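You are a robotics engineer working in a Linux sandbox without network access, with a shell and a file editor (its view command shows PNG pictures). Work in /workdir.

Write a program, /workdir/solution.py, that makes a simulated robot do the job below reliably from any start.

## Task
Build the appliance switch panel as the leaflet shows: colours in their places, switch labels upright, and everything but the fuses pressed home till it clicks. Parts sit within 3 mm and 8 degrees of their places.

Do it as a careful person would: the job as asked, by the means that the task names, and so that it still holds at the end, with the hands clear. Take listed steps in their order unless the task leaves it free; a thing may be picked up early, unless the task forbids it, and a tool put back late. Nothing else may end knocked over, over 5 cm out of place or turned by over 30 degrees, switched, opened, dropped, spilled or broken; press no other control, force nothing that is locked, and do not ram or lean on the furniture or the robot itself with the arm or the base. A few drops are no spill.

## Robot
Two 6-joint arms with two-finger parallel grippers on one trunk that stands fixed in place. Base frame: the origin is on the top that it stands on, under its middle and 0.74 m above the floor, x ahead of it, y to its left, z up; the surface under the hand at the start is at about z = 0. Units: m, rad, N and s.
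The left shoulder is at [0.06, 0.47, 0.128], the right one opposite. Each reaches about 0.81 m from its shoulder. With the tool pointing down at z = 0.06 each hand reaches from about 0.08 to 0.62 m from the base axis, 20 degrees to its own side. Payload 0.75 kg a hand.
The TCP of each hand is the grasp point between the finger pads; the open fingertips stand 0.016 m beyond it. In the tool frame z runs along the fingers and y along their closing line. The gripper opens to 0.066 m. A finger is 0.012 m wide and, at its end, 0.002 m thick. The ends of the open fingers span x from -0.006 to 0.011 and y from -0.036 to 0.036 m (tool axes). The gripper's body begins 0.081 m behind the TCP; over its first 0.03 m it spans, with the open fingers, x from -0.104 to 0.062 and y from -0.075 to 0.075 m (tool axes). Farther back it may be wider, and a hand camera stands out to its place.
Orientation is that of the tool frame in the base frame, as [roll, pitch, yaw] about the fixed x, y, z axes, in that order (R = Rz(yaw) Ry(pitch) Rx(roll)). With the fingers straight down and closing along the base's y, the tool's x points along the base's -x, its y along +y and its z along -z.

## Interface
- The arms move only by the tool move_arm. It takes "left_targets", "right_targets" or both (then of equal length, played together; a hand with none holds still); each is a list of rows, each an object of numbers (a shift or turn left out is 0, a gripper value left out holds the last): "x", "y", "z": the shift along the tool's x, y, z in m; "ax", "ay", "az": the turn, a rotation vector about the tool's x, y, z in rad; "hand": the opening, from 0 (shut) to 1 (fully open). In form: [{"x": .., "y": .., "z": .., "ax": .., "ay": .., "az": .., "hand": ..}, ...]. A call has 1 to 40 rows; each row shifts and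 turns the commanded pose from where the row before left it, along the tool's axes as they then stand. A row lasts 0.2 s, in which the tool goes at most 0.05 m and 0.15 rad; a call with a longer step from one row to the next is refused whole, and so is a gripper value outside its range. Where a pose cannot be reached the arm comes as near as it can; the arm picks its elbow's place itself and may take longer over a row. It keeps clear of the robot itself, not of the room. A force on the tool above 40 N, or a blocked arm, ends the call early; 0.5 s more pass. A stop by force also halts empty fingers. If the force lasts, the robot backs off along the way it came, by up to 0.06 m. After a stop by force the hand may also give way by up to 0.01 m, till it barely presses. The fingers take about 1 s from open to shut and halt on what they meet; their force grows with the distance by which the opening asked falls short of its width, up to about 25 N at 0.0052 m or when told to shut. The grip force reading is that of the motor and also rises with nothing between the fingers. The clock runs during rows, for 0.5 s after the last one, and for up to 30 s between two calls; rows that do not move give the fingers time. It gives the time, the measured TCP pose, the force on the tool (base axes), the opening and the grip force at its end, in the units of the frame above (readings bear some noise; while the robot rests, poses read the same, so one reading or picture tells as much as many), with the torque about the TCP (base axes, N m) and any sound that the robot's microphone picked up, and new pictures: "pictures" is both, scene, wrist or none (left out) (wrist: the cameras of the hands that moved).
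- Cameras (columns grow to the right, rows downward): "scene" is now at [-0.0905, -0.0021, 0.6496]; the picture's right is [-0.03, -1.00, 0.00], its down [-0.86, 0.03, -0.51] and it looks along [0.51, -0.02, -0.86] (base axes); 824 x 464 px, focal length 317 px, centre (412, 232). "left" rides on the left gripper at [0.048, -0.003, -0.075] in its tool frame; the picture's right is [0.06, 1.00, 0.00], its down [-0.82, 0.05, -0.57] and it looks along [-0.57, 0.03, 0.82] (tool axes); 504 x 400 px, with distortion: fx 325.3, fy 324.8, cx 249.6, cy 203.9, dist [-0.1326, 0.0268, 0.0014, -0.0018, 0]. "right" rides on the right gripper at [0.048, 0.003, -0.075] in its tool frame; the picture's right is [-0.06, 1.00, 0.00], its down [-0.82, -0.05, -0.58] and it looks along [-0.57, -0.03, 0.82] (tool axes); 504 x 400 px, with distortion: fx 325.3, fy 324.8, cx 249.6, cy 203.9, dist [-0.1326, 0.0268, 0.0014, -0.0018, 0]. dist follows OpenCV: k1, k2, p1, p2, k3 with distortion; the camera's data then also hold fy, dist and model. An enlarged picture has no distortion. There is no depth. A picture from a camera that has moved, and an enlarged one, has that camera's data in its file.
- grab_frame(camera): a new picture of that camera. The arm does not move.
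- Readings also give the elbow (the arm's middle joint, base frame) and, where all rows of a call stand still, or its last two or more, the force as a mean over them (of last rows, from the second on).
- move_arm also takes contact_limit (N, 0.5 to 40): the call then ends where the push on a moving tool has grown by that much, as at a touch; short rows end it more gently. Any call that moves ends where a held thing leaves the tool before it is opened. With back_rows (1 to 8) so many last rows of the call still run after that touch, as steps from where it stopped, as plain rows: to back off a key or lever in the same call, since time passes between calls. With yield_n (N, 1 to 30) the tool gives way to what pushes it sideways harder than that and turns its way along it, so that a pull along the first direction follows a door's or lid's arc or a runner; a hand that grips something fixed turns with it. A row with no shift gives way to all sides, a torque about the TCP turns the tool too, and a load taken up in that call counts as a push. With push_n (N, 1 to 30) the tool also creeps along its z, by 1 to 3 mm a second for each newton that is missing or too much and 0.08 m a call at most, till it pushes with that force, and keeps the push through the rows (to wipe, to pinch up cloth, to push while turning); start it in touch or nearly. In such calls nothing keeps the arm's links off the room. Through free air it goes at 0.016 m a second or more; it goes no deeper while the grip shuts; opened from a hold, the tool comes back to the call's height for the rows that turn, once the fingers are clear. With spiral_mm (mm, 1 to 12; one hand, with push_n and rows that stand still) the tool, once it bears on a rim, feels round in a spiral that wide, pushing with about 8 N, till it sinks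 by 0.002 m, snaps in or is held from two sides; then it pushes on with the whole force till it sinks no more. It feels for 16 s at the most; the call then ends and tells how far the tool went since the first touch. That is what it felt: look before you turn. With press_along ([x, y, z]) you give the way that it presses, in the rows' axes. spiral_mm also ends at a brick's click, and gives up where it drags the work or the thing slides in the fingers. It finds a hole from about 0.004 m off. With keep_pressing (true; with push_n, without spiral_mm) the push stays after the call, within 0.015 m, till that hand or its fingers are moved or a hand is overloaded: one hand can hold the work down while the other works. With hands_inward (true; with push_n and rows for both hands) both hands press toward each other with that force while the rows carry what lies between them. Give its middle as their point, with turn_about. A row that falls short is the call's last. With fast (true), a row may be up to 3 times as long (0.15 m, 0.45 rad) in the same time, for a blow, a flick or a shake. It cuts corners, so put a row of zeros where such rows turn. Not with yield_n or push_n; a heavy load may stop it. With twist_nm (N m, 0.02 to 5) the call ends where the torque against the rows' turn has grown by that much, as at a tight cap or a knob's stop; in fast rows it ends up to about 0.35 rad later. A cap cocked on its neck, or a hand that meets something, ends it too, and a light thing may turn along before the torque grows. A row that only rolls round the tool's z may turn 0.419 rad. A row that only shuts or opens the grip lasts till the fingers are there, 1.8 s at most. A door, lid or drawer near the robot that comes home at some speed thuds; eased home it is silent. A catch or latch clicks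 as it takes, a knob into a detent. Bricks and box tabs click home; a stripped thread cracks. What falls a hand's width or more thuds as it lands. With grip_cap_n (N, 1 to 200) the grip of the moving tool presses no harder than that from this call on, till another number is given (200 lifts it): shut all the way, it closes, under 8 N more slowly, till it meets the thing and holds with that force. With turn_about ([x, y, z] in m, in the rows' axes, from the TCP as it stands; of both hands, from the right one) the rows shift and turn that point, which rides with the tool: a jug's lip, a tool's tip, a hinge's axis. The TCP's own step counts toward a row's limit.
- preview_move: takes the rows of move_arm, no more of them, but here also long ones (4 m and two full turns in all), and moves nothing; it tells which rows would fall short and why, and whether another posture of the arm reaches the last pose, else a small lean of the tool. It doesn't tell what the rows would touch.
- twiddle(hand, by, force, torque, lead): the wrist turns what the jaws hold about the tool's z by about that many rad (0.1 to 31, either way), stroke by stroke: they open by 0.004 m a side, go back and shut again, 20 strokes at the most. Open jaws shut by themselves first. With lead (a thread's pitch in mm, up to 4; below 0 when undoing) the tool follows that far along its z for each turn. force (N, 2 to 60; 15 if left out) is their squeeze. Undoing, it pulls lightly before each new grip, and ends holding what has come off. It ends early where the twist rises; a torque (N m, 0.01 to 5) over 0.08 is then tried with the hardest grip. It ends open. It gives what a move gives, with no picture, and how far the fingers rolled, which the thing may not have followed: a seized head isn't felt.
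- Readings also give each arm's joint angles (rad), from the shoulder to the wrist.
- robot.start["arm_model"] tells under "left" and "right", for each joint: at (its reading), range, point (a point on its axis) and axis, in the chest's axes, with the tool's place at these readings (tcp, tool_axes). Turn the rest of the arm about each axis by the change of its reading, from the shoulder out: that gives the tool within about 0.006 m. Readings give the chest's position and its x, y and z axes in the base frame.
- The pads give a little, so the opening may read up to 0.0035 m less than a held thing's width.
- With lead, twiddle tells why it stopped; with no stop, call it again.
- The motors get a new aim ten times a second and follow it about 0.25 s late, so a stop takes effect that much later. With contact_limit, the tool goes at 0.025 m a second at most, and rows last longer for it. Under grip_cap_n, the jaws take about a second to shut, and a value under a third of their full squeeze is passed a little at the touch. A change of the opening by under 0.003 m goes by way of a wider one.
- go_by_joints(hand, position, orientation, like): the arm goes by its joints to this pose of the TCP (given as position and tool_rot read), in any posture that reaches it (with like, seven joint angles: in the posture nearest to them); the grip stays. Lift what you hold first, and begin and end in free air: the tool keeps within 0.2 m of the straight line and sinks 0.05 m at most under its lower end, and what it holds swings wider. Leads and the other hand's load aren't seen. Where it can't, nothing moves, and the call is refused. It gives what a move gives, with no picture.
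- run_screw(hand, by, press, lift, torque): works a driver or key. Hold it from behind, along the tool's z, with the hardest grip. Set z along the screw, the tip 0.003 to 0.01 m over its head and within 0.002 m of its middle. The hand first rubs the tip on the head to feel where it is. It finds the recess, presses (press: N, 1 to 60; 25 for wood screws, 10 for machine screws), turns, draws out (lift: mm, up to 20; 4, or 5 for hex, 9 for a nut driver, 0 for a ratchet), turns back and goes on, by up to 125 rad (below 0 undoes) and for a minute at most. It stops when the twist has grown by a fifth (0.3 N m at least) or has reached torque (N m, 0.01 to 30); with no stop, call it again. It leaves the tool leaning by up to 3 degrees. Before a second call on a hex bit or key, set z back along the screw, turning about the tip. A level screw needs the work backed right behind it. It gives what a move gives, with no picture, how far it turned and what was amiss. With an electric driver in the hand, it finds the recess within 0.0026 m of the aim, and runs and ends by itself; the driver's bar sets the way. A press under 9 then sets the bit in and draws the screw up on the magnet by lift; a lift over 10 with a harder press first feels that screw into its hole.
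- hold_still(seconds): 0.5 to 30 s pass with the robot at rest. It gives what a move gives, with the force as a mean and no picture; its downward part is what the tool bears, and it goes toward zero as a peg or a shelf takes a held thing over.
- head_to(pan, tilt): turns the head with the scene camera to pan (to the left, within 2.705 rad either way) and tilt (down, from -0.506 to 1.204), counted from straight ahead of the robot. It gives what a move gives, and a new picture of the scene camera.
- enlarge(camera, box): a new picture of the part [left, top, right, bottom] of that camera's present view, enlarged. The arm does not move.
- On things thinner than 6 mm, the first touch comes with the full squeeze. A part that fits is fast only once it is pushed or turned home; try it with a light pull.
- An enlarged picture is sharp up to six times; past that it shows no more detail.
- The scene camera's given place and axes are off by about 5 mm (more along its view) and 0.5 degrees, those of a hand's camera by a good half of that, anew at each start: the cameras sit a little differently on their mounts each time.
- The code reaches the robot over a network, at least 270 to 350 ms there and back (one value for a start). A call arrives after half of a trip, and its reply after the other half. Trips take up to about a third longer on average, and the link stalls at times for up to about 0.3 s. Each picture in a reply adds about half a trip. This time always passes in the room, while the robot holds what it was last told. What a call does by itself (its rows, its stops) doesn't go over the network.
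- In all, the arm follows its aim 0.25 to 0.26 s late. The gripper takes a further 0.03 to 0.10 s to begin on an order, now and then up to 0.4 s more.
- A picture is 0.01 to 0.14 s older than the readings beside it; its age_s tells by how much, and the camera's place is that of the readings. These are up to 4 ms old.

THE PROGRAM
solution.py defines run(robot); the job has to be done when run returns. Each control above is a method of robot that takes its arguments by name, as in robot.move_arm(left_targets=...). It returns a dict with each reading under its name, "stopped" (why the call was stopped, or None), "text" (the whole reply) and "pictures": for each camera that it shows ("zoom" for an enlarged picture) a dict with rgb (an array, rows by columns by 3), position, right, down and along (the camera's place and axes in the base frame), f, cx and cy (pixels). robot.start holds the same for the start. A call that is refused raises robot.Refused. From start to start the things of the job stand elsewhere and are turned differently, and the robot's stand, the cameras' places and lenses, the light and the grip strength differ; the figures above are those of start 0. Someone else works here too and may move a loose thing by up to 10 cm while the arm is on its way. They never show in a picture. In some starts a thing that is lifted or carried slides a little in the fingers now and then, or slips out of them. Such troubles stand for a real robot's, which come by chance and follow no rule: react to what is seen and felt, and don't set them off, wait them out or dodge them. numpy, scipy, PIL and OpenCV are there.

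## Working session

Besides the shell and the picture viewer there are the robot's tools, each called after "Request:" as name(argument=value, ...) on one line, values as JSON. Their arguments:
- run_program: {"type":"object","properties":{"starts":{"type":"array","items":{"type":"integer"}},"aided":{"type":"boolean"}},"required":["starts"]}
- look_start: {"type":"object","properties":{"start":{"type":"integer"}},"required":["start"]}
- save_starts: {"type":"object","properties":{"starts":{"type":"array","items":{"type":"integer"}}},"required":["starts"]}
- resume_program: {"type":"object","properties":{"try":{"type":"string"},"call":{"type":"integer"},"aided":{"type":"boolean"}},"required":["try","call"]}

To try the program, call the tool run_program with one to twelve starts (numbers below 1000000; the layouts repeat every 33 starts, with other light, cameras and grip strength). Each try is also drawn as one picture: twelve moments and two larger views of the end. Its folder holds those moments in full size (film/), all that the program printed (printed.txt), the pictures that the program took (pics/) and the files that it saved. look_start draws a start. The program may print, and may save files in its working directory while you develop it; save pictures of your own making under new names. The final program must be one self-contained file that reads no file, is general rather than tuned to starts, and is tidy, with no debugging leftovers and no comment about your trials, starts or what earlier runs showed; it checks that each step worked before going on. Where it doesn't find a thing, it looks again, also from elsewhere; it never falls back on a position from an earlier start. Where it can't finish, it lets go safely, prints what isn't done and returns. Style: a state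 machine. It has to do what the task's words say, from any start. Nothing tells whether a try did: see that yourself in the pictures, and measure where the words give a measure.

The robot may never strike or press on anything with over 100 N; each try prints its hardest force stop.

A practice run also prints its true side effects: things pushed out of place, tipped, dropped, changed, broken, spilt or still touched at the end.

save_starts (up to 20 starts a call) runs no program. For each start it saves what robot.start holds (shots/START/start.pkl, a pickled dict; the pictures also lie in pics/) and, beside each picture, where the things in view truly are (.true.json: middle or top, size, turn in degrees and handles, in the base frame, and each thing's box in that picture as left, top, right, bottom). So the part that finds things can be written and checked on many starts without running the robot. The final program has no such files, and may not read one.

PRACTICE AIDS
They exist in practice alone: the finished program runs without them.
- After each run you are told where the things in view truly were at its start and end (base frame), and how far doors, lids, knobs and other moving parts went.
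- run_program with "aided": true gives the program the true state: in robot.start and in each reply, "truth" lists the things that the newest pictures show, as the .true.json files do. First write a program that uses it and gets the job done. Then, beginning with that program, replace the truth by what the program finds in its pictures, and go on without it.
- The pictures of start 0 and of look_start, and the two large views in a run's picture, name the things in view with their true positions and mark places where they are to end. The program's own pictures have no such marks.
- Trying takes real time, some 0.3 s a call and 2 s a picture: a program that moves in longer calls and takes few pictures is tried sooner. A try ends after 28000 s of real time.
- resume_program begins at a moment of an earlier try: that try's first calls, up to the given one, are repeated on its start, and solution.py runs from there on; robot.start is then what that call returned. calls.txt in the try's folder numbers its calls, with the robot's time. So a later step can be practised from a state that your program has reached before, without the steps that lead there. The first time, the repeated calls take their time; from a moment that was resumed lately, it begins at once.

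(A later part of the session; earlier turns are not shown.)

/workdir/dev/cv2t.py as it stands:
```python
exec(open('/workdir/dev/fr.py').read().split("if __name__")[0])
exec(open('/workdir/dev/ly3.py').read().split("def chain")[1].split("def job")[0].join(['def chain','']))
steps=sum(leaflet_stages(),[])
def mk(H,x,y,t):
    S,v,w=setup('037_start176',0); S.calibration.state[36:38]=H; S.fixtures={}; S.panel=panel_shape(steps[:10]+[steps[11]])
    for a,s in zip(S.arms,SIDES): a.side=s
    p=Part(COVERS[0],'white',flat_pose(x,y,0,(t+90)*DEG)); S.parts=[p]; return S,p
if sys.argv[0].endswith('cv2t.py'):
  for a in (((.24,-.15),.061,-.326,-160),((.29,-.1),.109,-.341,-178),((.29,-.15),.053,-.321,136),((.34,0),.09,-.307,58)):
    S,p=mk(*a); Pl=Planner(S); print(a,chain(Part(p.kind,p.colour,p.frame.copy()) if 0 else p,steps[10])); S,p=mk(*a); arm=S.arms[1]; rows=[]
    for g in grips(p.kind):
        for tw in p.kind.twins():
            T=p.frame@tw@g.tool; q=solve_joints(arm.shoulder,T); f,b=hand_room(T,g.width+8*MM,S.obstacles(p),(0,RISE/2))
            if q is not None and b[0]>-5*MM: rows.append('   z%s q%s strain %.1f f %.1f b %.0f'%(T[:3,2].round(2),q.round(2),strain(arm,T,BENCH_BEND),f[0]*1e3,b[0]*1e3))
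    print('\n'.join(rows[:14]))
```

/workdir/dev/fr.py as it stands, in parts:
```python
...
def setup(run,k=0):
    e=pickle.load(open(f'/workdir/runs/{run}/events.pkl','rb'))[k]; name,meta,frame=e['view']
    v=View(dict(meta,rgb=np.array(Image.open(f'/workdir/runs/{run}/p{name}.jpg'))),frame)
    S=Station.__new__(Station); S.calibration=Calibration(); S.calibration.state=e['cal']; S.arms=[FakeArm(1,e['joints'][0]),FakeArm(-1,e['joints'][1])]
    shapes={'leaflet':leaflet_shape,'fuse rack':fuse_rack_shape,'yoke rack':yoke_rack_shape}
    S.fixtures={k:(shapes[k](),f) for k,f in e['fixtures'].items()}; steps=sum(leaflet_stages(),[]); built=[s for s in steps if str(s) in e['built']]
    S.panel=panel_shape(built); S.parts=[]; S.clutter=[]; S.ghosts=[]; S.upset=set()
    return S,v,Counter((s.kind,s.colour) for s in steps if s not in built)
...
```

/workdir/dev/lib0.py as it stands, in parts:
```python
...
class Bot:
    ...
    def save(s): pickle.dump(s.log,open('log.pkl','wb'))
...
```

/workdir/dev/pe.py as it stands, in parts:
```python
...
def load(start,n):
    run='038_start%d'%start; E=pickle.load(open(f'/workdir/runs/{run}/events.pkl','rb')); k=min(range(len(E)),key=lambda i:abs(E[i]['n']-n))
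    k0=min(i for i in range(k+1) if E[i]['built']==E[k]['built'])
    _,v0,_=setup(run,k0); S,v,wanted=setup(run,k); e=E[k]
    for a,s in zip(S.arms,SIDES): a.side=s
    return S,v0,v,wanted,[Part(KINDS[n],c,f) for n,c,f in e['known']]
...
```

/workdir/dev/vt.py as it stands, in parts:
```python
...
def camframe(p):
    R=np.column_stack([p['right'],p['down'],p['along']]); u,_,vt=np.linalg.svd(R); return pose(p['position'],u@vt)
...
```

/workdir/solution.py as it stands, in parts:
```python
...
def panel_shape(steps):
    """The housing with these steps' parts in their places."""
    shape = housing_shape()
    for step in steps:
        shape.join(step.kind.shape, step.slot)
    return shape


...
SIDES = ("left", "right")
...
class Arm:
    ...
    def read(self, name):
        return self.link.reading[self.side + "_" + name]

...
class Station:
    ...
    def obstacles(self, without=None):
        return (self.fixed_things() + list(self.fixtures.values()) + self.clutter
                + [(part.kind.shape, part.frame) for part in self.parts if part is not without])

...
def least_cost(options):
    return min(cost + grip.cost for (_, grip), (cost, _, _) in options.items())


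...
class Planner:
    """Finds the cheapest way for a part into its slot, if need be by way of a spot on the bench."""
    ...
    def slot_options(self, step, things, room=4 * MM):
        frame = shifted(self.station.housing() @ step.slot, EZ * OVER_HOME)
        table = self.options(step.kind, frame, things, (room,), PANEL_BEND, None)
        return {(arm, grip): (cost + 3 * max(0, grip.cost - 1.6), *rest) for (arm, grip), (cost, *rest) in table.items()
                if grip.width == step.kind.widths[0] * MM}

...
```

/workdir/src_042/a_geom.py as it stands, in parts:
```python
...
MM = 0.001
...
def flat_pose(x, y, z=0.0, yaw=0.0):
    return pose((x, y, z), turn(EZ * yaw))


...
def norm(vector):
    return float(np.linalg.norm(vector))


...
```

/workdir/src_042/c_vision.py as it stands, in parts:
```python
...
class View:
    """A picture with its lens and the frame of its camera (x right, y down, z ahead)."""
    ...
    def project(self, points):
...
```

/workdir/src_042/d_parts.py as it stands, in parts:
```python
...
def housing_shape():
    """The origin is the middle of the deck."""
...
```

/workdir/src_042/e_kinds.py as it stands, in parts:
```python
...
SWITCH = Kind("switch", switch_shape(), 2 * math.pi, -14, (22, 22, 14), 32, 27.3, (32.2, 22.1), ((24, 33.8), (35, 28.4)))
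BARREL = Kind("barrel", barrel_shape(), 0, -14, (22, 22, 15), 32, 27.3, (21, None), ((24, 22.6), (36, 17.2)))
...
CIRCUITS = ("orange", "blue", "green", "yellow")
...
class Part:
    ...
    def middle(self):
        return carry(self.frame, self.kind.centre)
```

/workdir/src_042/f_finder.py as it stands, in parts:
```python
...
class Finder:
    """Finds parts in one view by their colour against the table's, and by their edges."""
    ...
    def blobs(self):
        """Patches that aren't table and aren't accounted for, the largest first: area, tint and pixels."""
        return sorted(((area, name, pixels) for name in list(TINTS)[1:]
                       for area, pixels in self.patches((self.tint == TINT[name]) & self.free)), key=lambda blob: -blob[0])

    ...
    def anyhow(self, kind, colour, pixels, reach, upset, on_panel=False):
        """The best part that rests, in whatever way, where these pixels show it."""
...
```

View /workdir/runs/041_start26/film.png

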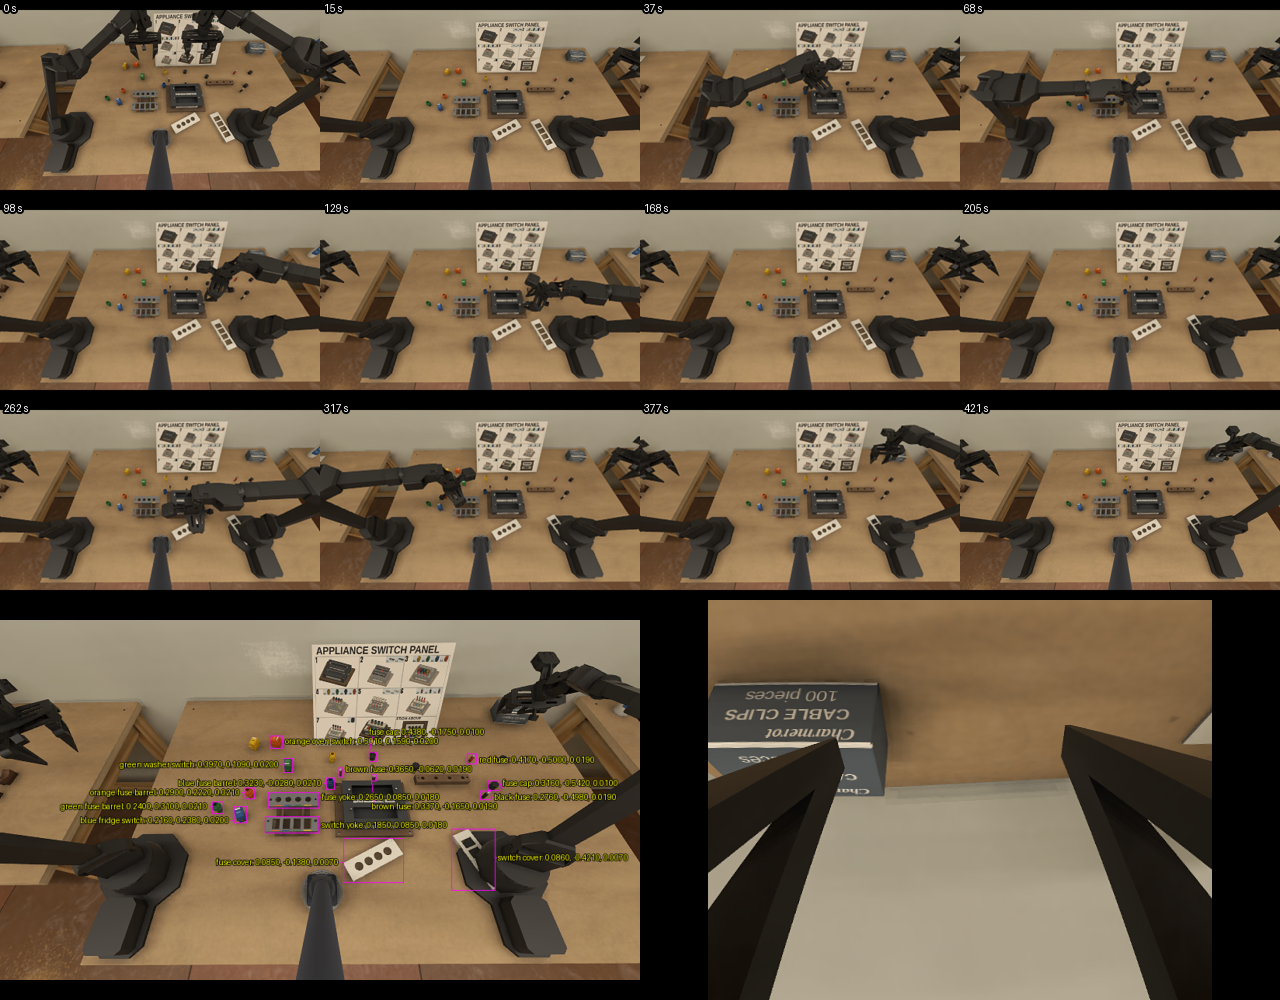

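Request:
run_program(starts=[32,55,56,58,59,62])

```text
start 32: the program ran to its end; ended at 2118 s after 968 calls; force stops 0; side effects: none; picture: runs/042_start32/film.png
truly, at the start (base frame, m): brown fuse middle [0.22, -0.514, 0.019], turned -117.0 degrees; black fuse middle [0.511, -0.344, 0.019], turned 90.0 degrees; brown fuse middle [0.468, 0.019, 0.019], turned 119.0 degrees; red fuse middle [0.441, -0.215, 0.019], turned -99.0 degrees; fuse yoke middle [0.358, 0.135, 0.018], turned -94.0 degrees; fuse cover middle [0.355, -0.306, 0.007], turned 91.0 degrees; switch yoke middle [0.285, 0.135, 0.018], turned -90.0 degrees; switch cover middle [0.092, -0.161, 0.007], turned 122.0 degrees; orange oven switch middle [0.156, 0.126, 0.02], turned 76.0 degrees; orange fuse barrel middle [0.564, 0.234, 0.021], turned 76.0 degrees; fuse cap middle [0.109, -0.346, 0.01], turned 94.0 degrees; blue fridge switch middle [0.455, -0.136, 0.02], turned -102.0 degrees; blue fuse barrel middle [0.443, 0.122, 0.021], turned 94.0 degrees; fuse cap middle [0.237, -0.563, 0.01], turned -86.0 degrees; green washer switch middle [0.111, 0.274, 0.02], turned 35.0 degrees; green fuse barrel middle [0.455, 0.241, 0.021], turned -48.0 degrees
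truly, at the end (base frame, m): fuse cover middle [0.377, -0.1, 0.059], turned 90.0 degrees; switch cover middle [0.303, -0.1, 0.059], turned 90.0 degrees; orange oven switch middle [0.303, -0.055, 0.058], turned -90.0 degrees; fuse cap middle [0.377, -0.115, 0.084], turned 126.0 degrees; blue fridge switch middle [0.303, -0.085, 0.058], turned -90.0 degrees; fuse cap middle [0.377, -0.085, 0.084], turned 32.0 degrees; green washer switch middle [0.303, -0.115, 0.058], turned -90.0 degrees; fuse cap middle [0.377, -0.055, 0.084], turned 162.0 degrees; yellow hood switch middle [0.303, -0.145, 0.058], turned -90.0 degrees; yellow fuse barrel middle [0.377, -0.145, 0.059], turned -167.0 degrees; fuse cap middle [0.377, -0.145, 0.084], turned 2.0 degrees
The panel is built.

start 55: the program ran to its end; ended at 2299 s after 1061 calls; force stops 0; side effects: none; picture: runs/042_start55/film.png
truly, at the start (base frame, m): brown fuse middle [0.228, 0.0, 0.019], turned -18.0 degrees; black fuse middle [0.511, -0.057, 0.019], turned 83.0 degrees; brown fuse middle [0.53, -0.156, 0.019], turned -63.0 degrees; red fuse middle [0.071, -0.342, 0.019], turned -40.0 degrees; fuse yoke middle [0.356, 0.135, 0.018], turned -86.0 degrees; fuse cover middle [0.306, -0.295, 0.007], turned -63.0 degrees; switch yoke middle [0.285, 0.135, 0.018], turned -90.0 degrees; switch cover middle [0.082, -0.205, 0.007], turned 94.0 degrees; orange oven switch middle [0.084, 0.031, 0.02], turned -77.0 degrees; orange fuse barrel middle [0.424, 0.026, 0.021], turned 123.0 degrees; fuse cap middle [0.509, -0.261, 0.01], turned 65.0 degrees; blue fridge switch middle [0.453, -0.137, 0.02], turned 47.0 degrees; blue fuse barrel middle [0.514, 0.208, 0.021], turned 123.0 degrees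; fuse cap middle [0.285, -0.61, 0.01], turned 140.0 degrees; green washer switch middle [0.352, 0.252, 0.02], turned -165.0 degrees; green fuse barrel middle [0.212, 0.3, 0.021], turned -165.0 degrees
truly, at the end (base frame, m): brown fuse middle [0.377, -0.115, 0.072], turned -53.0 degrees; fuse yoke middle [0.377, -0.1, 0.056], turned -90.0 degrees; fuse cover middle [0.377, -0.1, 0.059], turned -90.0 degrees; switch yoke middle [0.303, -0.1, 0.056], turned -90.0 degrees; switch cover middle [0.303, -0.1, 0.059], turned 90.0 degrees; orange oven switch middle [0.303, -0.055, 0.058], turned -90.0 degrees; orange fuse barrel middle [0.377, -0.055, 0.059], turned 91.0 degrees; fuse cap middle [0.377, -0.085, 0.084], turned 111.0 degrees; blue fridge switch middle [0.303, -0.085, 0.058], turned -90.0 degrees; blue fuse barrel middle [0.377, -0.085, 0.059], turned 98.0 degrees; fuse cap middle [0.377, -0.145, 0.084], turned -148.0 degrees; green washer switch middle [0.303, -0.115, 0.058], turned -89.0 degrees; green fuse barrel middle [0.377, -0.115, 0.059], turned -120.0 degrees; fuse cap middle [0.377, -0.055, 0.084], turned 28.0 degrees; yellow hood switch middle [0.303, -0.145, 0.058], turned -90.0 degrees; yellow fuse barrel middle [0.377, -0.145, 0.059], turned 140.0 degrees
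The panel is built.

start 56: the program ran to its end; ended at 2415 s after 1058 calls; force stops 0; side effects: none; picture: runs/042_start56/film.png
truly, at the start (base frame, m): brown fuse middle [0.111, -0.233, 0.019], turned 139.0 degrees; black fuse middle [0.465, 0.08, 0.019], turned 167.0 degrees; brown fuse middle [0.147, -0.287, 0.019], turned -127.0 degrees; red fuse middle [0.46, -0.116, 0.019], turned -49.0 degrees; fuse yoke middle [0.365, 0.235, 0.018], turned -90.0 degrees; fuse cover middle [0.593, -0.39, 0.007], turned -6.0 degrees; switch yoke middle [0.285, 0.235, 0.018], turned -90.0 degrees; switch cover middle [0.37, -0.431, 0.007], turned 93.0 degrees; orange oven switch middle [0.137, 0.312, 0.02], turned -31.0 degrees; orange fuse barrel middle [0.556, 0.211, 0.021], turned -40.0 degrees; fuse cap middle [0.262, -0.17, 0.01], turned 108.0 degrees; blue fridge switch middle [0.519, -0.051, 0.02], turned 28.0 degrees; blue fuse barrel middle [0.478, 0.273, 0.021], turned 150.0 degrees; fuse cap middle [0.064, -0.325, 0.01], turned -150.0 degrees; green washer switch middle [0.551, 0.153, 0.02], turned 134.0 degrees; green fuse barrel middle [0.495, 0.323, 0.021], turned 162.0 degrees
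truly, at the end (base frame, m): brown fuse middle [0.377, -0.015, 0.072], turned -112.0 degrees; fuse cover middle [0.377, 0.0, 0.059], turned 90.0 degrees; switch cover middle [0.303, 0.0, 0.059], turned 90.0 degrees; orange oven switch middle [0.303, 0.045, 0.058], turned -90.0 degrees; orange fuse barrel middle [0.377, 0.045, 0.059], turned -74.0 degrees; fuse cap middle [0.377, 0.045, 0.084], turned 108.0 degrees; blue fridge switch middle [0.303, 0.015, 0.058], turned -90.0 degrees; blue fuse barrel middle [0.377, 0.015, 0.059], turned 123.0 degrees; fuse cap middle [0.377, -0.015, 0.084], turned 36.0 degrees; green washer switch middle [0.303, -0.015, 0.058], turned -90.0 degrees; green fuse barrel middle [0.377, -0.015, 0.059], turned 134.0 degrees; fuse cap middle [0.377, -0.045, 0.084], turned -166.0 degrees; yellow hood switch middle [0.303, -0.045, 0.058], turned -90.0 degrees; yellow fuse barrel middle [0.377, -0.045, 0.059], turned 45.0 degrees; fuse cap middle [0.377, 0.015, 0.084], turned 125.0 degrees
The panel is built.

start 58: the program ran to its end; ended at 2051 s after 919 calls; force stops 0; side effects: none; picture: runs/042_start58/film.png
truly, at the start (base frame, m): brown fuse middle [0.396, -0.211, 0.019], turned -130.0 degrees; black fuse middle [0.125, -0.244, 0.019], turned 16.0 degrees; brown fuse middle [0.15, -0.157, 0.019], turned 54.0 degrees; red fuse middle [0.5, -0.439, 0.019], turned -172.0 degrees; fuse yoke middle [0.315, 0.085, 0.018], turned -90.0 degrees; fuse cover middle [0.479, -0.301, 0.007], turned 89.0 degrees; switch yoke middle [0.235, 0.085, 0.018], turned -90.0 degrees; switch cover middle [0.217, -0.326, 0.007], turned -9.0 degrees; orange oven switch middle [0.183, 0.328, 0.02], turned 93.0 degrees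; orange fuse barrel middle [0.384, 0.246, 0.021], turned 158.0 degrees; fuse cap middle [0.304, -0.635, 0.01], turned -152.0 degrees; blue fridge switch middle [0.496, -0.139, 0.02], turned -117.0 degrees; blue fuse barrel middle [0.405, 0.314, 0.021], turned 152.0 degrees; fuse cap middle [0.249, -0.475, 0.01], turned -42.0 degrees; green washer switch middle [0.4, 0.083, 0.02], turned 69.0 degrees; green fuse barrel middle [0.168, 0.108, 0.021], turned 134.0 degrees
truly, at the end (base frame, m): brown fuse middle [0.327, -0.165, 0.072], turned -117.0 degrees; red fuse middle [0.327, -0.195, 0.072], turned -124.0 degrees; fuse yoke middle [0.327, -0.15, 0.056], turned -90.0 degrees; fuse cover middle [0.327, -0.15, 0.059], turned 90.0 degrees; switch yoke middle [0.253, -0.15, 0.056], turned -90.0 degrees; switch cover middle [0.253, -0.15, 0.059], turned 90.0 degrees; orange oven switch middle [0.253, -0.105, 0.058], turned -90.0 degrees; orange fuse barrel middle [0.327, -0.105, 0.059], turned 128.0 degrees; fuse cap middle [0.327, -0.195, 0.084], turned -78.0 degrees; blue fridge switch middle [0.253, -0.135, 0.058], turned -90.0 degrees; blue fuse barrel middle [0.327, -0.135, 0.059], turned 120.0 degrees; fuse cap middle [0.327, -0.135, 0.084], turned 32.0 degrees; green washer switch middle [0.253, -0.165, 0.058], turned -90.0 degrees; fuse cap middle [0.327, -0.165, 0.084], turned -134.0 degrees; yellow hood switch middle [0.253, -0.195, 0.058], turned -90.0 degrees; fuse cap middle [0.327, -0.105, 0.084], turned -38.0 degrees
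The panel is built.

start 59: the program ran to its end; ended at 920 s after 277 calls; force stops 0; side effects: none; picture: runs/042_start59/film.png
truly, at the start (base frame, m): brown fuse middle [0.365, -0.062, 0.019], turned -119.0 degrees; black fuse middle [0.276, -0.498, 0.019], turned 0.0 degrees; brown fuse middle [0.337, -0.165, 0.019], turned -128.0 degrees; red fuse middle [0.416, -0.5, 0.019], turned 177.0 degrees; fuse yoke middle [0.265, 0.085, 0.018], turned -90.0 degrees; fuse cover middle [0.085, -0.138, 0.007], turned -63.0 degrees; switch yoke middle [0.185, 0.085, 0.018], turned -90.0 degrees; switch cover middle [0.061, -0.326, 0.007], turned -160.0 degrees; orange oven switch middle [0.501, 0.159, 0.02], turned 165.0 degrees; orange fuse barrel middle [0.29, 0.222, 0.021], turned -104.0 degrees; fuse cap middle [0.315, -0.542, 0.01], turned -26.0 degrees; blue fridge switch middle [0.216, 0.238, 0.02], turned -68.0 degrees; blue fuse barrel middle [0.323, -0.028, 0.021], turned -1.0 degrees; fuse cap middle [0.437, -0.175, 0.01], turned -169.0 degrees; green washer switch middle [0.397, 0.109, 0.02], turned 89.0 degrees; green fuse barrel middle [0.24, 0.31, 0.021], turned 158.0 degrees
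truly, at the end (base frame, m): brown fuse middle [0.365, -0.062, 0.019], turned -119.0 degrees; black fuse middle [0.276, -0.498, 0.019], turned 0.0 degrees; brown fuse middle [0.337, -0.165, 0.019], turned -128.0 degrees; red fuse middle [0.416, -0.5, 0.019], turned 177.0 degrees; fuse yoke middle [0.277, -0.15, 0.056], turned -90.0 degrees; fuse cover middle [0.085, -0.138, 0.007], turned -63.0 degrees; switch yoke middle [0.203, -0.15, 0.056], turned -90.0 degrees; switch cover middle [0.061, -0.326, 0.007], turned -160.0 degrees; orange oven switch middle [0.501, 0.159, 0.02], turned 165.0 degrees; orange fuse barrel middle [0.29, 0.222, 0.021], turned -104.0 degrees; fuse cap middle [0.315, -0.542, 0.01], turned -26.0 degrees; blue fridge switch middle [0.203, -0.135, 0.058], turned -90.0 degrees; blue fuse barrel middle [0.323, -0.028, 0.021], turned -1.0 degrees; fuse cap middle [0.437, -0.175, 0.01], turned -169.0 degrees; green washer switch middle [0.203, -0.165, 0.058], turned -90.0 degrees; green fuse barrel middle [0.24, 0.31, 0.021], turned 158.0 degrees
Not done: the orange switch for place 1.
Not done: the yellow switch for place 4.
Not done: the orange barrel for place 1.
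Not done: the blue barrel for place 2.
Not done: the green barrel for place 3.
Not done: the yellow barrel for place 4.
Not done: the white switch cover.
Not done: the white fuse cover.
Not done: the brown fuse for place 1.
Not done: the black fuse for place 2.
Not done: the brown fuse for place 3.
Not done: the red fuse for place 4.
Not done: the black cap for place 1.
Not done: the black cap for place 4.
Not done: the black cap for place 2.
Not done: the black cap for place 3.

start 62: the program ran to its end; ended at 2347 s after 1030 calls; force stops 0; side effects: none; picture: runs/042_start62/film.png
truly, at the start (base frame, m): brown fuse middle [0.489, -0.148, 0.019], turned 20.0 degrees; black fuse middle [0.509, -0.317, 0.019], turned 34.0 degrees; brown fuse middle [0.387, -0.127, 0.019], turned -26.0 degrees; red fuse middle [0.221, -0.433, 0.019], turned 171.0 degrees; fuse yoke middle [0.315, 0.135, 0.018], turned -90.0 degrees; fuse cover middle [0.239, -0.579, 0.007], turned 11.0 degrees; switch yoke middle [0.235, 0.135, 0.018], turned -90.0 degrees; switch cover middle [0.109, -0.341, 0.007], turned -178.0 degrees; orange oven switch middle [0.413, -0.033, 0.02], turned 13.0 degrees; orange fuse barrel middle [0.176, 0.022, 0.021], turned -22.0 degrees; fuse cap middle [0.545, -0.358, 0.01], turned 144.0 degrees; blue fridge switch middle [0.256, 0.401, 0.02], turned 17.0 degrees; blue fuse barrel middle [0.056, 0.318, 0.021], turned -173.0 degrees; fuse cap middle [0.467, -0.431, 0.01], turned 29.0 degrees; green washer switch middle [0.367, 0.297, 0.02], turned -96.0 degrees; green fuse barrel middle [0.278, 0.33, 0.021], turned 171.0 degrees
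truly, at the end (base frame, m): black fuse middle [0.327, -0.085, 0.072], turned 77.0 degrees; brown fuse middle [0.327, -0.115, 0.072], turned 11.0 degrees; fuse yoke middle [0.327, -0.1, 0.056], turned -90.0 degrees; fuse cover middle [0.327, -0.1, 0.059], turned 90.0 degrees; switch yoke middle [0.253, -0.1, 0.056], turned -90.0 degrees; switch cover middle [0.253, -0.1, 0.059], turned -90.0 degrees; orange oven switch middle [0.253, -0.055, 0.058], turned -90.0 degrees; orange fuse barrel middle [0.327, -0.055, 0.059], turned -39.0 degrees; fuse cap middle [0.327, -0.055, 0.084], turned -172.0 degrees; blue fridge switch middle [0.253, -0.085, 0.058], turned -90.0 degrees; blue fuse barrel middle [0.327, -0.085, 0.059], turned -22.0 degrees; fuse cap middle [0.327, -0.145, 0.084], turned 67.0 degrees; green washer switch middle [0.253, -0.115, 0.058], turned -90.0 degrees; green fuse barrel middle [0.327, -0.115, 0.059], turned -168.0 degrees; fuse cap middle [0.327, -0.085, 0.084], turned 88.0 degrees; yellow hood switch middle [0.253, -0.145, 0.058], turned -90.0 degrees
The panel is built.
```

```bash
cd /workdir; for d in runs/042_*; do echo == $d; cat $d/printed.txt | head -12; tail -1 $d/calls.txt; done
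```

```text
== runs/042_start32
The panel is built.
968 2117.9 s move_arm
== runs/042_start55
The panel is built.
1061 2299.3 s move_arm
== runs/042_start56
The panel is built.
1058 2414.7 s move_arm
== runs/042_start58
The panel is built.
919 2051.1 s move_arm
== runs/042_start59
Not done: the orange switch for place 1.
Not done: the yellow switch for place 4.
Not done: the orange barrel for place 1.
Not done: the blue barrel for place 2.
Not done: the green barrel for place 3.
Not done: the yellow barrel for place 4.
Not done: the white switch cover.
Not done: the white fuse cover.
Not done: the brown fuse for place 1.
Not done: the black fuse for place 2.
Not done: the brown fuse for place 3.
Not done: the red fuse for place 4.
277 920.3 s move_arm
== runs/042_start62
The panel is built.
1030 2347.0 s move_arm
```

```bash
cd /workdir; cat runs/042_start59/printed.txt | head -3; awk '{print $1,$2,$4}' runs/042_start59/calls.txt | sed -n 150,277p | tr '\n' ';' | cut -c1-3500; cmp solution.py dev/clean_042.py && echo same
cat > dev/l26.py <<'E'
exec(open('/workdir/dev/cv2t.py').read().split("if sys.argv")[0])
S,v,w=setup('037_start176',0); S.calibration.state[36:38]=(.24,-.15); S.fixtures={}
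for a,s in zip(S.arms,SIDES): a.side=s
S.panel=panel_shape(steps[:2]+[steps[3],steps[4]]); S.parts=[]; S.clutter=[]
Pl=Planner(S)
for st in steps[2:6]:
    o=Pl.slot_options(st,S.obstacles()); print(st,len(o),least_cost(o) if o else None)
E
python3 dev/l26.py
```

```text
Not done: the orange switch for place 1.
Not done: the yellow switch for place 4.
Not done: the orange barrel for place 1.
150 415.0 enlarge;151 415.6 enlarge;152 416.1 enlarge;153 418.6 preview_move;154 427.4 move_arm;155 429.5 move_arm;156 432.0 move_arm;157 434.2 move_arm;158 435.5 move_arm;159 436.6 move_arm;160 438.4 move_arm;161 440.7 move_arm;162 449.6 move_arm;163 452.7 move_arm;164 455.2 move_arm;165 457.3 move_arm;166 459.0 move_arm;167 460.7 move_arm;168 462.4 move_arm;169 464.1 move_arm;170 465.6 move_arm;171 466.6 move_arm;172 468.7 move_arm;173 471.2 move_arm;174 472.7 move_arm;175 474.2 move_arm;176 475.6 move_arm;177 477.1 move_arm;178 478.5 move_arm;179 480.0 move_arm;180 481.6 move_arm;181 483.1 move_arm;182 484.6 move_arm;183 486.0 move_arm;184 488.7 move_arm;185 490.6 move_arm;186 491.6 move_arm;187 493.4 move_arm;188 494.9 move_arm;189 501.1 move_arm;190 501.5 enlarge;191 502.1 enlarge;192 502.7 enlarge;193 503.2 enlarge;194 503.8 enlarge;195 504.3 enlarge;196 512.8 move_arm;197 516.7 move_arm;198 521.4 move_arm;199 525.2 move_arm;200 532.9 move_arm;201 542.1 move_arm;202 543.1 move_arm;203 546.6 move_arm;204 549.4 move_arm;205 558.6 move_arm;206 565.7 move_arm;207 569.7 move_arm;208 577.5 move_arm;209 579.8 move_arm;210 583.0 move_arm;211 588.3 move_arm;212 591.2 move_arm;213 597.2 move_arm;214 604.4 move_arm;215 609.3 move_arm;216 612.7 move_arm;217 616.9 move_arm;218 619.7 move_arm;219 622.1 move_arm;220 625.5 move_arm;221 631.3 move_arm;222 637.5 move_arm;223 643.6 move_arm;224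 650.9 move_arm;225 654.6 move_arm;226 658.0 move_arm;227 661.4 move_arm;228 665.0 move_arm;229 668.4 move_arm;230 671.5 move_arm;231 674.4 move_arm;232 677.7 move_arm;233 683.7 move_arm;234 691.4 move_arm;235 695.7 move_arm;236 699.0 move_arm;237 702.0 move_arm;238 705.3 move_arm;239 710.1 move_arm;240 714.6 move_arm;241 719.1 move_arm;242 723.6 move_arm;243 730.3 move_arm;244 738.8 move_arm;245 743.4 move_arm;246 747.9 move_arm;247 752.3 move_arm;248 756.5 move_arm;249 763.0 move_arm;250 766.9 move_arm;251 774.6 move_arm;252 784.0 move_arm;253 785.0 move_arm;254 788.4 move_arm;255 791.3 move_arm;256 800.8 move_arm;257 807.9 move_arm;258 812.1 move_arm;259 819.9 move_arm;260 822.1 move_arm;261 825.5 move_arm;262 830.3 move_arm;263 833.2 move_arm;264 839.2 move_arm;265 846.5 move_arm;266 852.1 move_arm;267 855.6 move_arm;268 859.8 move_arm;269 862.7 move_arm;270 865.0 move_arm;271 868.5 move_arm;272 875.0 move_arm;273 882.9 move_arm;274 889.1 move_arm;275 896.3 move_arm;276 900.1 move_arm;277 920.3 move_arm;
same
orange switch for place 1 45 0.008874722746584249
blue switch for place 2 46 1.7885176230159472
green switch for place 3 47 1.7905369259785235
yellow switch for place 4 45 0.015079427820866536
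```

View /workdir/runs/042_start59/film.png

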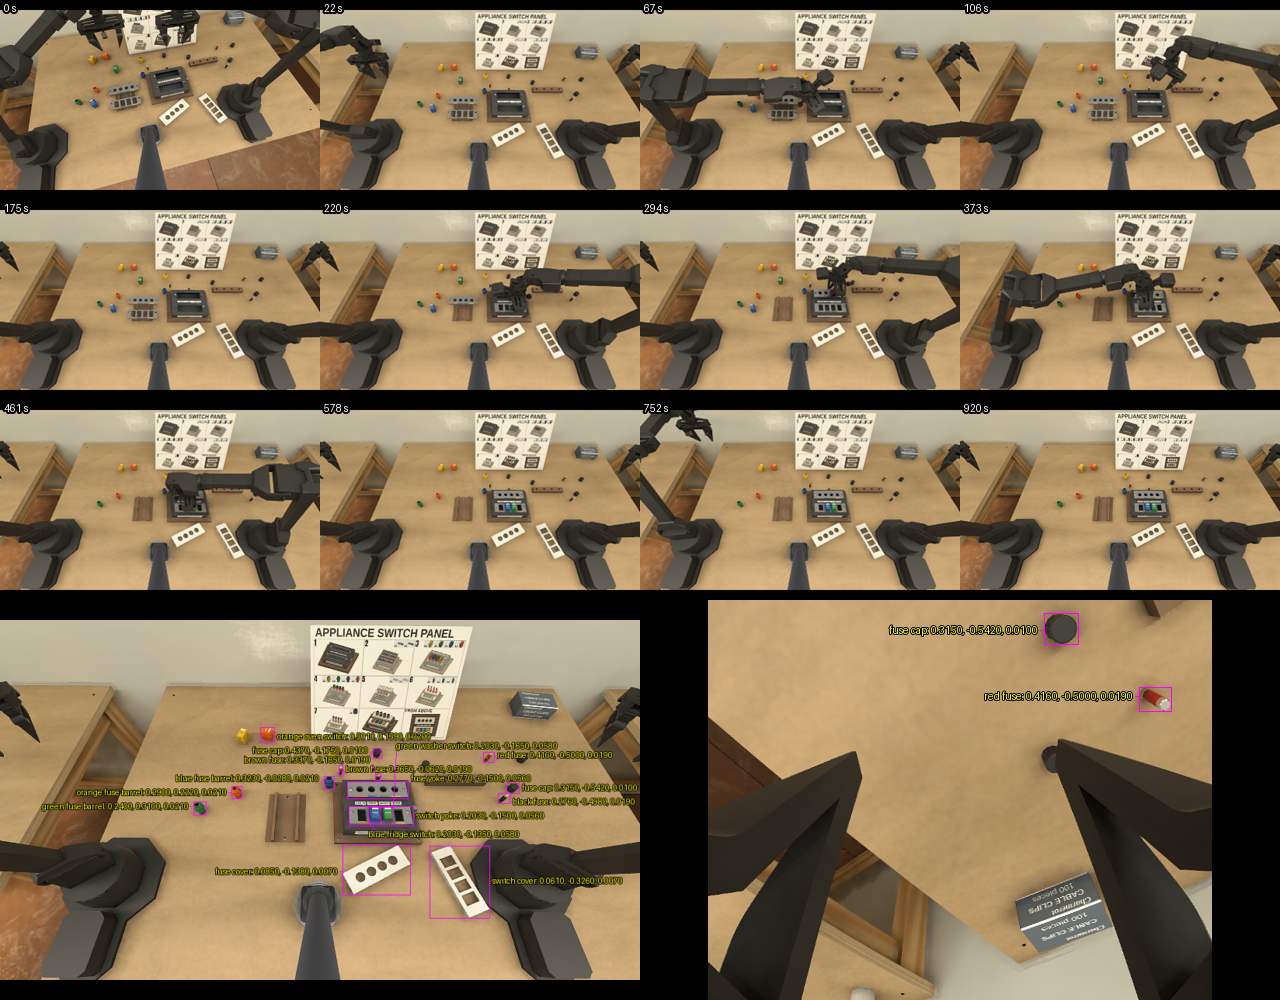

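```bash
cd /workdir; sed -n 60,122p src/f_finder.py; sed -n 153,173p src/f_finder.py; sed -n 201,228p src/f_finder.py; cat > dev/t59.py <<'E'
exec(open('/workdir/dev/vt.py').read())
fs=sorted(glob.glob('/workdir/runs/042_start59/pics/*_zoom.png'))[-6:]
for f in fs:
    p=json.load(open(f[:-4]+'.json')); p['rgb']=np.array(Image.open(f).convert('RGB')); v=View(p,camframe(p))
    px=v.project(np.array([[.501,.159,.03]]))[0]
    if 0<px[0]<v.size[0] and 0<px[1]<v.size[1]:
        F=Finder(v,(housing_shape(),flat_pose(.24,-.15,0,0)),[],[]); print(f[-12:],px)
        want=Counter({(SWITCH,'orange'):1,(SWITCH,'yellow'):1,(BARREL,'orange'):1,(BARREL,'yellow'):1})
        for area,tint,pix in F.blobs():
            if norm(pix.mean(0)-px)<120:
                print(' blob',round(area),tint,pix.mean(0).round(),'chroma',np.median(F.chroma[pix[:,1],pix[:,0]],axis=0).round(2),'light %.2f'%np.median(F.light[pix[:,1],pix[:,0]]))
                if tint in CIRCUITS:
                    for k in (SWITCH,BARREL):
                        q=F.anyhow(k,tint,pix,6*MM,False); print('     ',k.name,q.colour,'%.2f'%q.score,q.middle().round(3))
        x,y=px.astype(int); a,b=max(x-110,0),max(y-50,0); im=v.rgb[b:y+60,a:x+70]; pal=np.array([(150,120,80),(200,200,200),(0,0,255),(0,200,0),(255,255,0),(255,120,0),(255,0,0),(90,50,20)],np.uint8)
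        Image.fromarray(cv2.resize(np.hstack([im,pal[F.tint[b:y+60,a:x+70]]]),None,fx=4,fy=4,interpolation=0)).save('/workdir/dev/m.png')
E
timeout 40 python3 dev/t59.py
```

```text
        self.hidden = view.outline(hiding, 2)
        self.free = bench.repeat(8, 0).repeat(8, 1)[:height, :width] & ~view.outline(fixtures, 3) & ~grown(self.hidden, 1)
        logs = np.log(view.soft + 6)
        sample = logs[::3, ::3][self.free[::3, ::3]] if self.free[::3, ::3].sum() > 300 else logs.reshape(-1, 3)
        self.light = logs[..., 1] - np.median(sample[:, 1])
        self.chroma = logs[..., ::2] - logs[..., 1:2] - np.median(sample[:, ::2] - sample[:, 1:2], axis=0)
        self.tint = np.argmin([((self.chroma - np.float32(tint)) ** 2).sum(2) for tint in TINTS.values()], axis=0)
        self.tint[(self.tint == TINT["table"]) & (self.light < -1.1)] = TINT["plain"]
        bright = (self.tint == TINT["brown"]) & (self.light > -0.15)
        self.tint[bright] = np.where(self.chroma[bright, 0] > 0.27, TINT["orange"], TINT["table"])
        self.change = None

    def shows(self, pixels, point):
        """Which of these pixels look as far as the point without meeting anything known."""
        eye, shown = self.view.eye, ~self.hidden[pixels[:, 1], pixels[:, 0]]
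        if not shown.all():
            ends = eye + self.view.rays(pixels[~shown]) * norm(point - eye)
            shown[~shown] = ~np.any([shape.hides(carry(inverse(frame), eye), carry(inverse(frame), ends), margin)
                                     for shape, frame, margin in self.blockers], axis=0)
        return shown

    def visible(self, part):
        """The share of a part that this view should show."""
        points = carry(part.frame, part.kind.corners)
        pixels = self.view.project(points)
        inside = self.view.inside(pixels) & ((points - self.view.eye) @ self.view.frame[:3, 2] > 0.02)
        return self.shows(pixels[inside].astype(int), part.middle()).sum() / len(points)

    def fuse_colour(self, frame):
        axis = carry(frame, np.outer(np.linspace(10, 27, 18) * MM, EZ))
        sight = unit(self.view.eye - axis[0])
        facing = unit(sight - frame[:3, 2] * (sight @ frame[:3, 2]))
        side = np.cross(frame[:3, 2], facing)
        pixels = self.view.project(np.vstack([axis + (4.5 * facing + k * side) * MM for k in (-2, 0, 2)]))
        spots = np.round(pixels[self.view.inside(pixels)]).astype(int)
        u, v = spots[self.shows(spots, axis[9])].T
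        if len(u) < 9 or norm(pixels[17] - pixels[0]) < 7 or sight @ facing < math.sin(16 * DEG):
            return None
        darker = self.light[v, u] <= np.percentile(self.light[v, u], 60)
        red = np.median(self.chroma[v, u, 0][darker])
        return "red" if red > 0.45 else "brown" if red > 0.12 else "black" if red < 0.07 else None

    def judge(self, kind, colour, fit, view, window):
        """A part for this fit, scored by its edges and by how well its colour fills its outline."""
        inside = view.outline([(kind.shape, fit.frame)])
        core, halo = grown(inside, -1), grown(inside, 4) & ~grown(inside, 2) & self.free[window]
        core[core] = self.shows(np.argwhere(core)[:, ::-1] + (window[1].start, window[0].start), carry(fit.frame, kind.centre))
        if core.sum() < 12 or fit.count < 12:
            return Part(kind, colour, fit.frame)
        match, light = self.tint[window] == TINT.get(colour, TINT["plain"]), self.light[window]
        if kind is FUSE:
            match = (self.tint[window] == TINT["plain"]) & (light > -0.5)
        elif kind is CAP:
            match = match & (light < -0.2)
        elif kind.long:
            match = match & ((light > 0.15) == (kind in COVERS))
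        wanted = 0.15 if kind is FUSE else 0.45 if kind.long else 0.7
        if self.change is not None:
            match, wanted = self.change[window], max(wanted, 0.6)
        fill, spill = min(match[core].mean() / wanted, 1), match[halo].sum() / (halo.sum() + 10)
        colour = self.fuse_colour(fit.frame) if kind is FUSE else colour
        return Part(kind, colour, fit.frame, fit.share * fill * (1 - 0.7 * spill))

    def blobs(self):
        """Patches that aren't table and aren't accounted for, the largest first: area, tint and pixels."""
        return sorted(((area, name, pixels) for name in list(TINTS)[1:]
                       for area, pixels in self.patches((self.tint == TINT[name]) & self.free)), key=lambda blob: -blob[0])

    def clutter(self):
        """Blocks that stand for the larger blobs which no part explains."""
        blocks = []
        for area, tint, pixels in self.blobs():
            if area > 250 and tint != "brown":
                height = min(1.1 * math.sqrt(area), 70)
                middle, size, yaw = cv2.minAreaRect(np.float32(self.view.on_level(pixels, height / 2 * MM)[:, :2] / MM))
                if min(size) > 9:
                    blocks.append((block_shape(size, 0, height), flat_pose(*np.array(middle) * MM, 0, yaw * DEG)))
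        return blocks

    def ground(self, pixel, height):
        """How high the panel is under something that shows at this pixel, and whose middle lies that height above it."""
        (shape, frame), foot, ray = self.panel, self.view.eye - EZ * height, self.view.rays(pixel)
        return max(foot[2] + ray[0, 2] * shape.meets(carry(inverse(frame), foot), ray @ frame[:3, :3])[0], 0)

    def find(self, known, wanted, upset):
        """The known parts that are still there or out of view, and those of the wanted that are new.

        The kind of a part that is gone from its place joins those that may have been upset."""
        parts = []
        for part in known:
            visible = self.visible(part)
            seen = self.fit(part.kind, part.colour, [part.frame], 8 * MM) if visible > 0.3 else None
            if seen and seen.score > GOOD - 0.1 and visible > 0.7:
                still = astray(part.kind, part.frame) and norm(seen.middle() - part.middle()) < 3 * MM
                part.frame, part.colour = part.frame if still else seen.frame, part.colour or seen.colour
            elif visible > 0.7:
                upset.add(part.kind)
                continue
            parts.append(part)
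            self.claim(part)
        wanted = wanted - Counter((part.kind, part.colour) for part in parts)
        for _ in range(2):
            for area, tint, pixels in self.blobs():
                if self.free[pixels[:, 1], pixels[:, 0]].mean() > 0.9:
                    part = self.explain(area, tint, pixels, wanted, upset)
                    if part and part.score > GOOD and all(norm(part.middle() - p.middle()) > 9 * MM for p in parts):
                        parts.append(part)
                        wanted[part.kind, part.colour] -= 1
                        self.claim(part)
        return parts

    def settle(self, part):
225_zoom.png [212.722 228.518]
 blob 1279 yellow [117. 247.] chroma [ 0.08 -1.11] light -0.10
      switch yellow 0.76 [0.493 0.237 0.02 ]
      barrel yellow 0.32 [0.485 0.239 0.021]
 blob 1230 orange [210. 239.] chroma [ 0.61 -0.66] light -0.61
      switch orange 0.76 [0.503 0.163 0.019]
      barrel orange 0.33 [0.499 0.155 0.02 ]
 blob 36 plain [116. 219.] chroma [-0.14  0.2 ] light 0.45
 blob 32 plain [217. 222.] chroma [-0.09  0.24] light 0.42
 blob 28 brown [185. 244.] chroma [ 0.24 -0.11] light -0.47
 blob 27 brown [232. 256.] chroma [ 0.24 -0.11] light -0.69
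```

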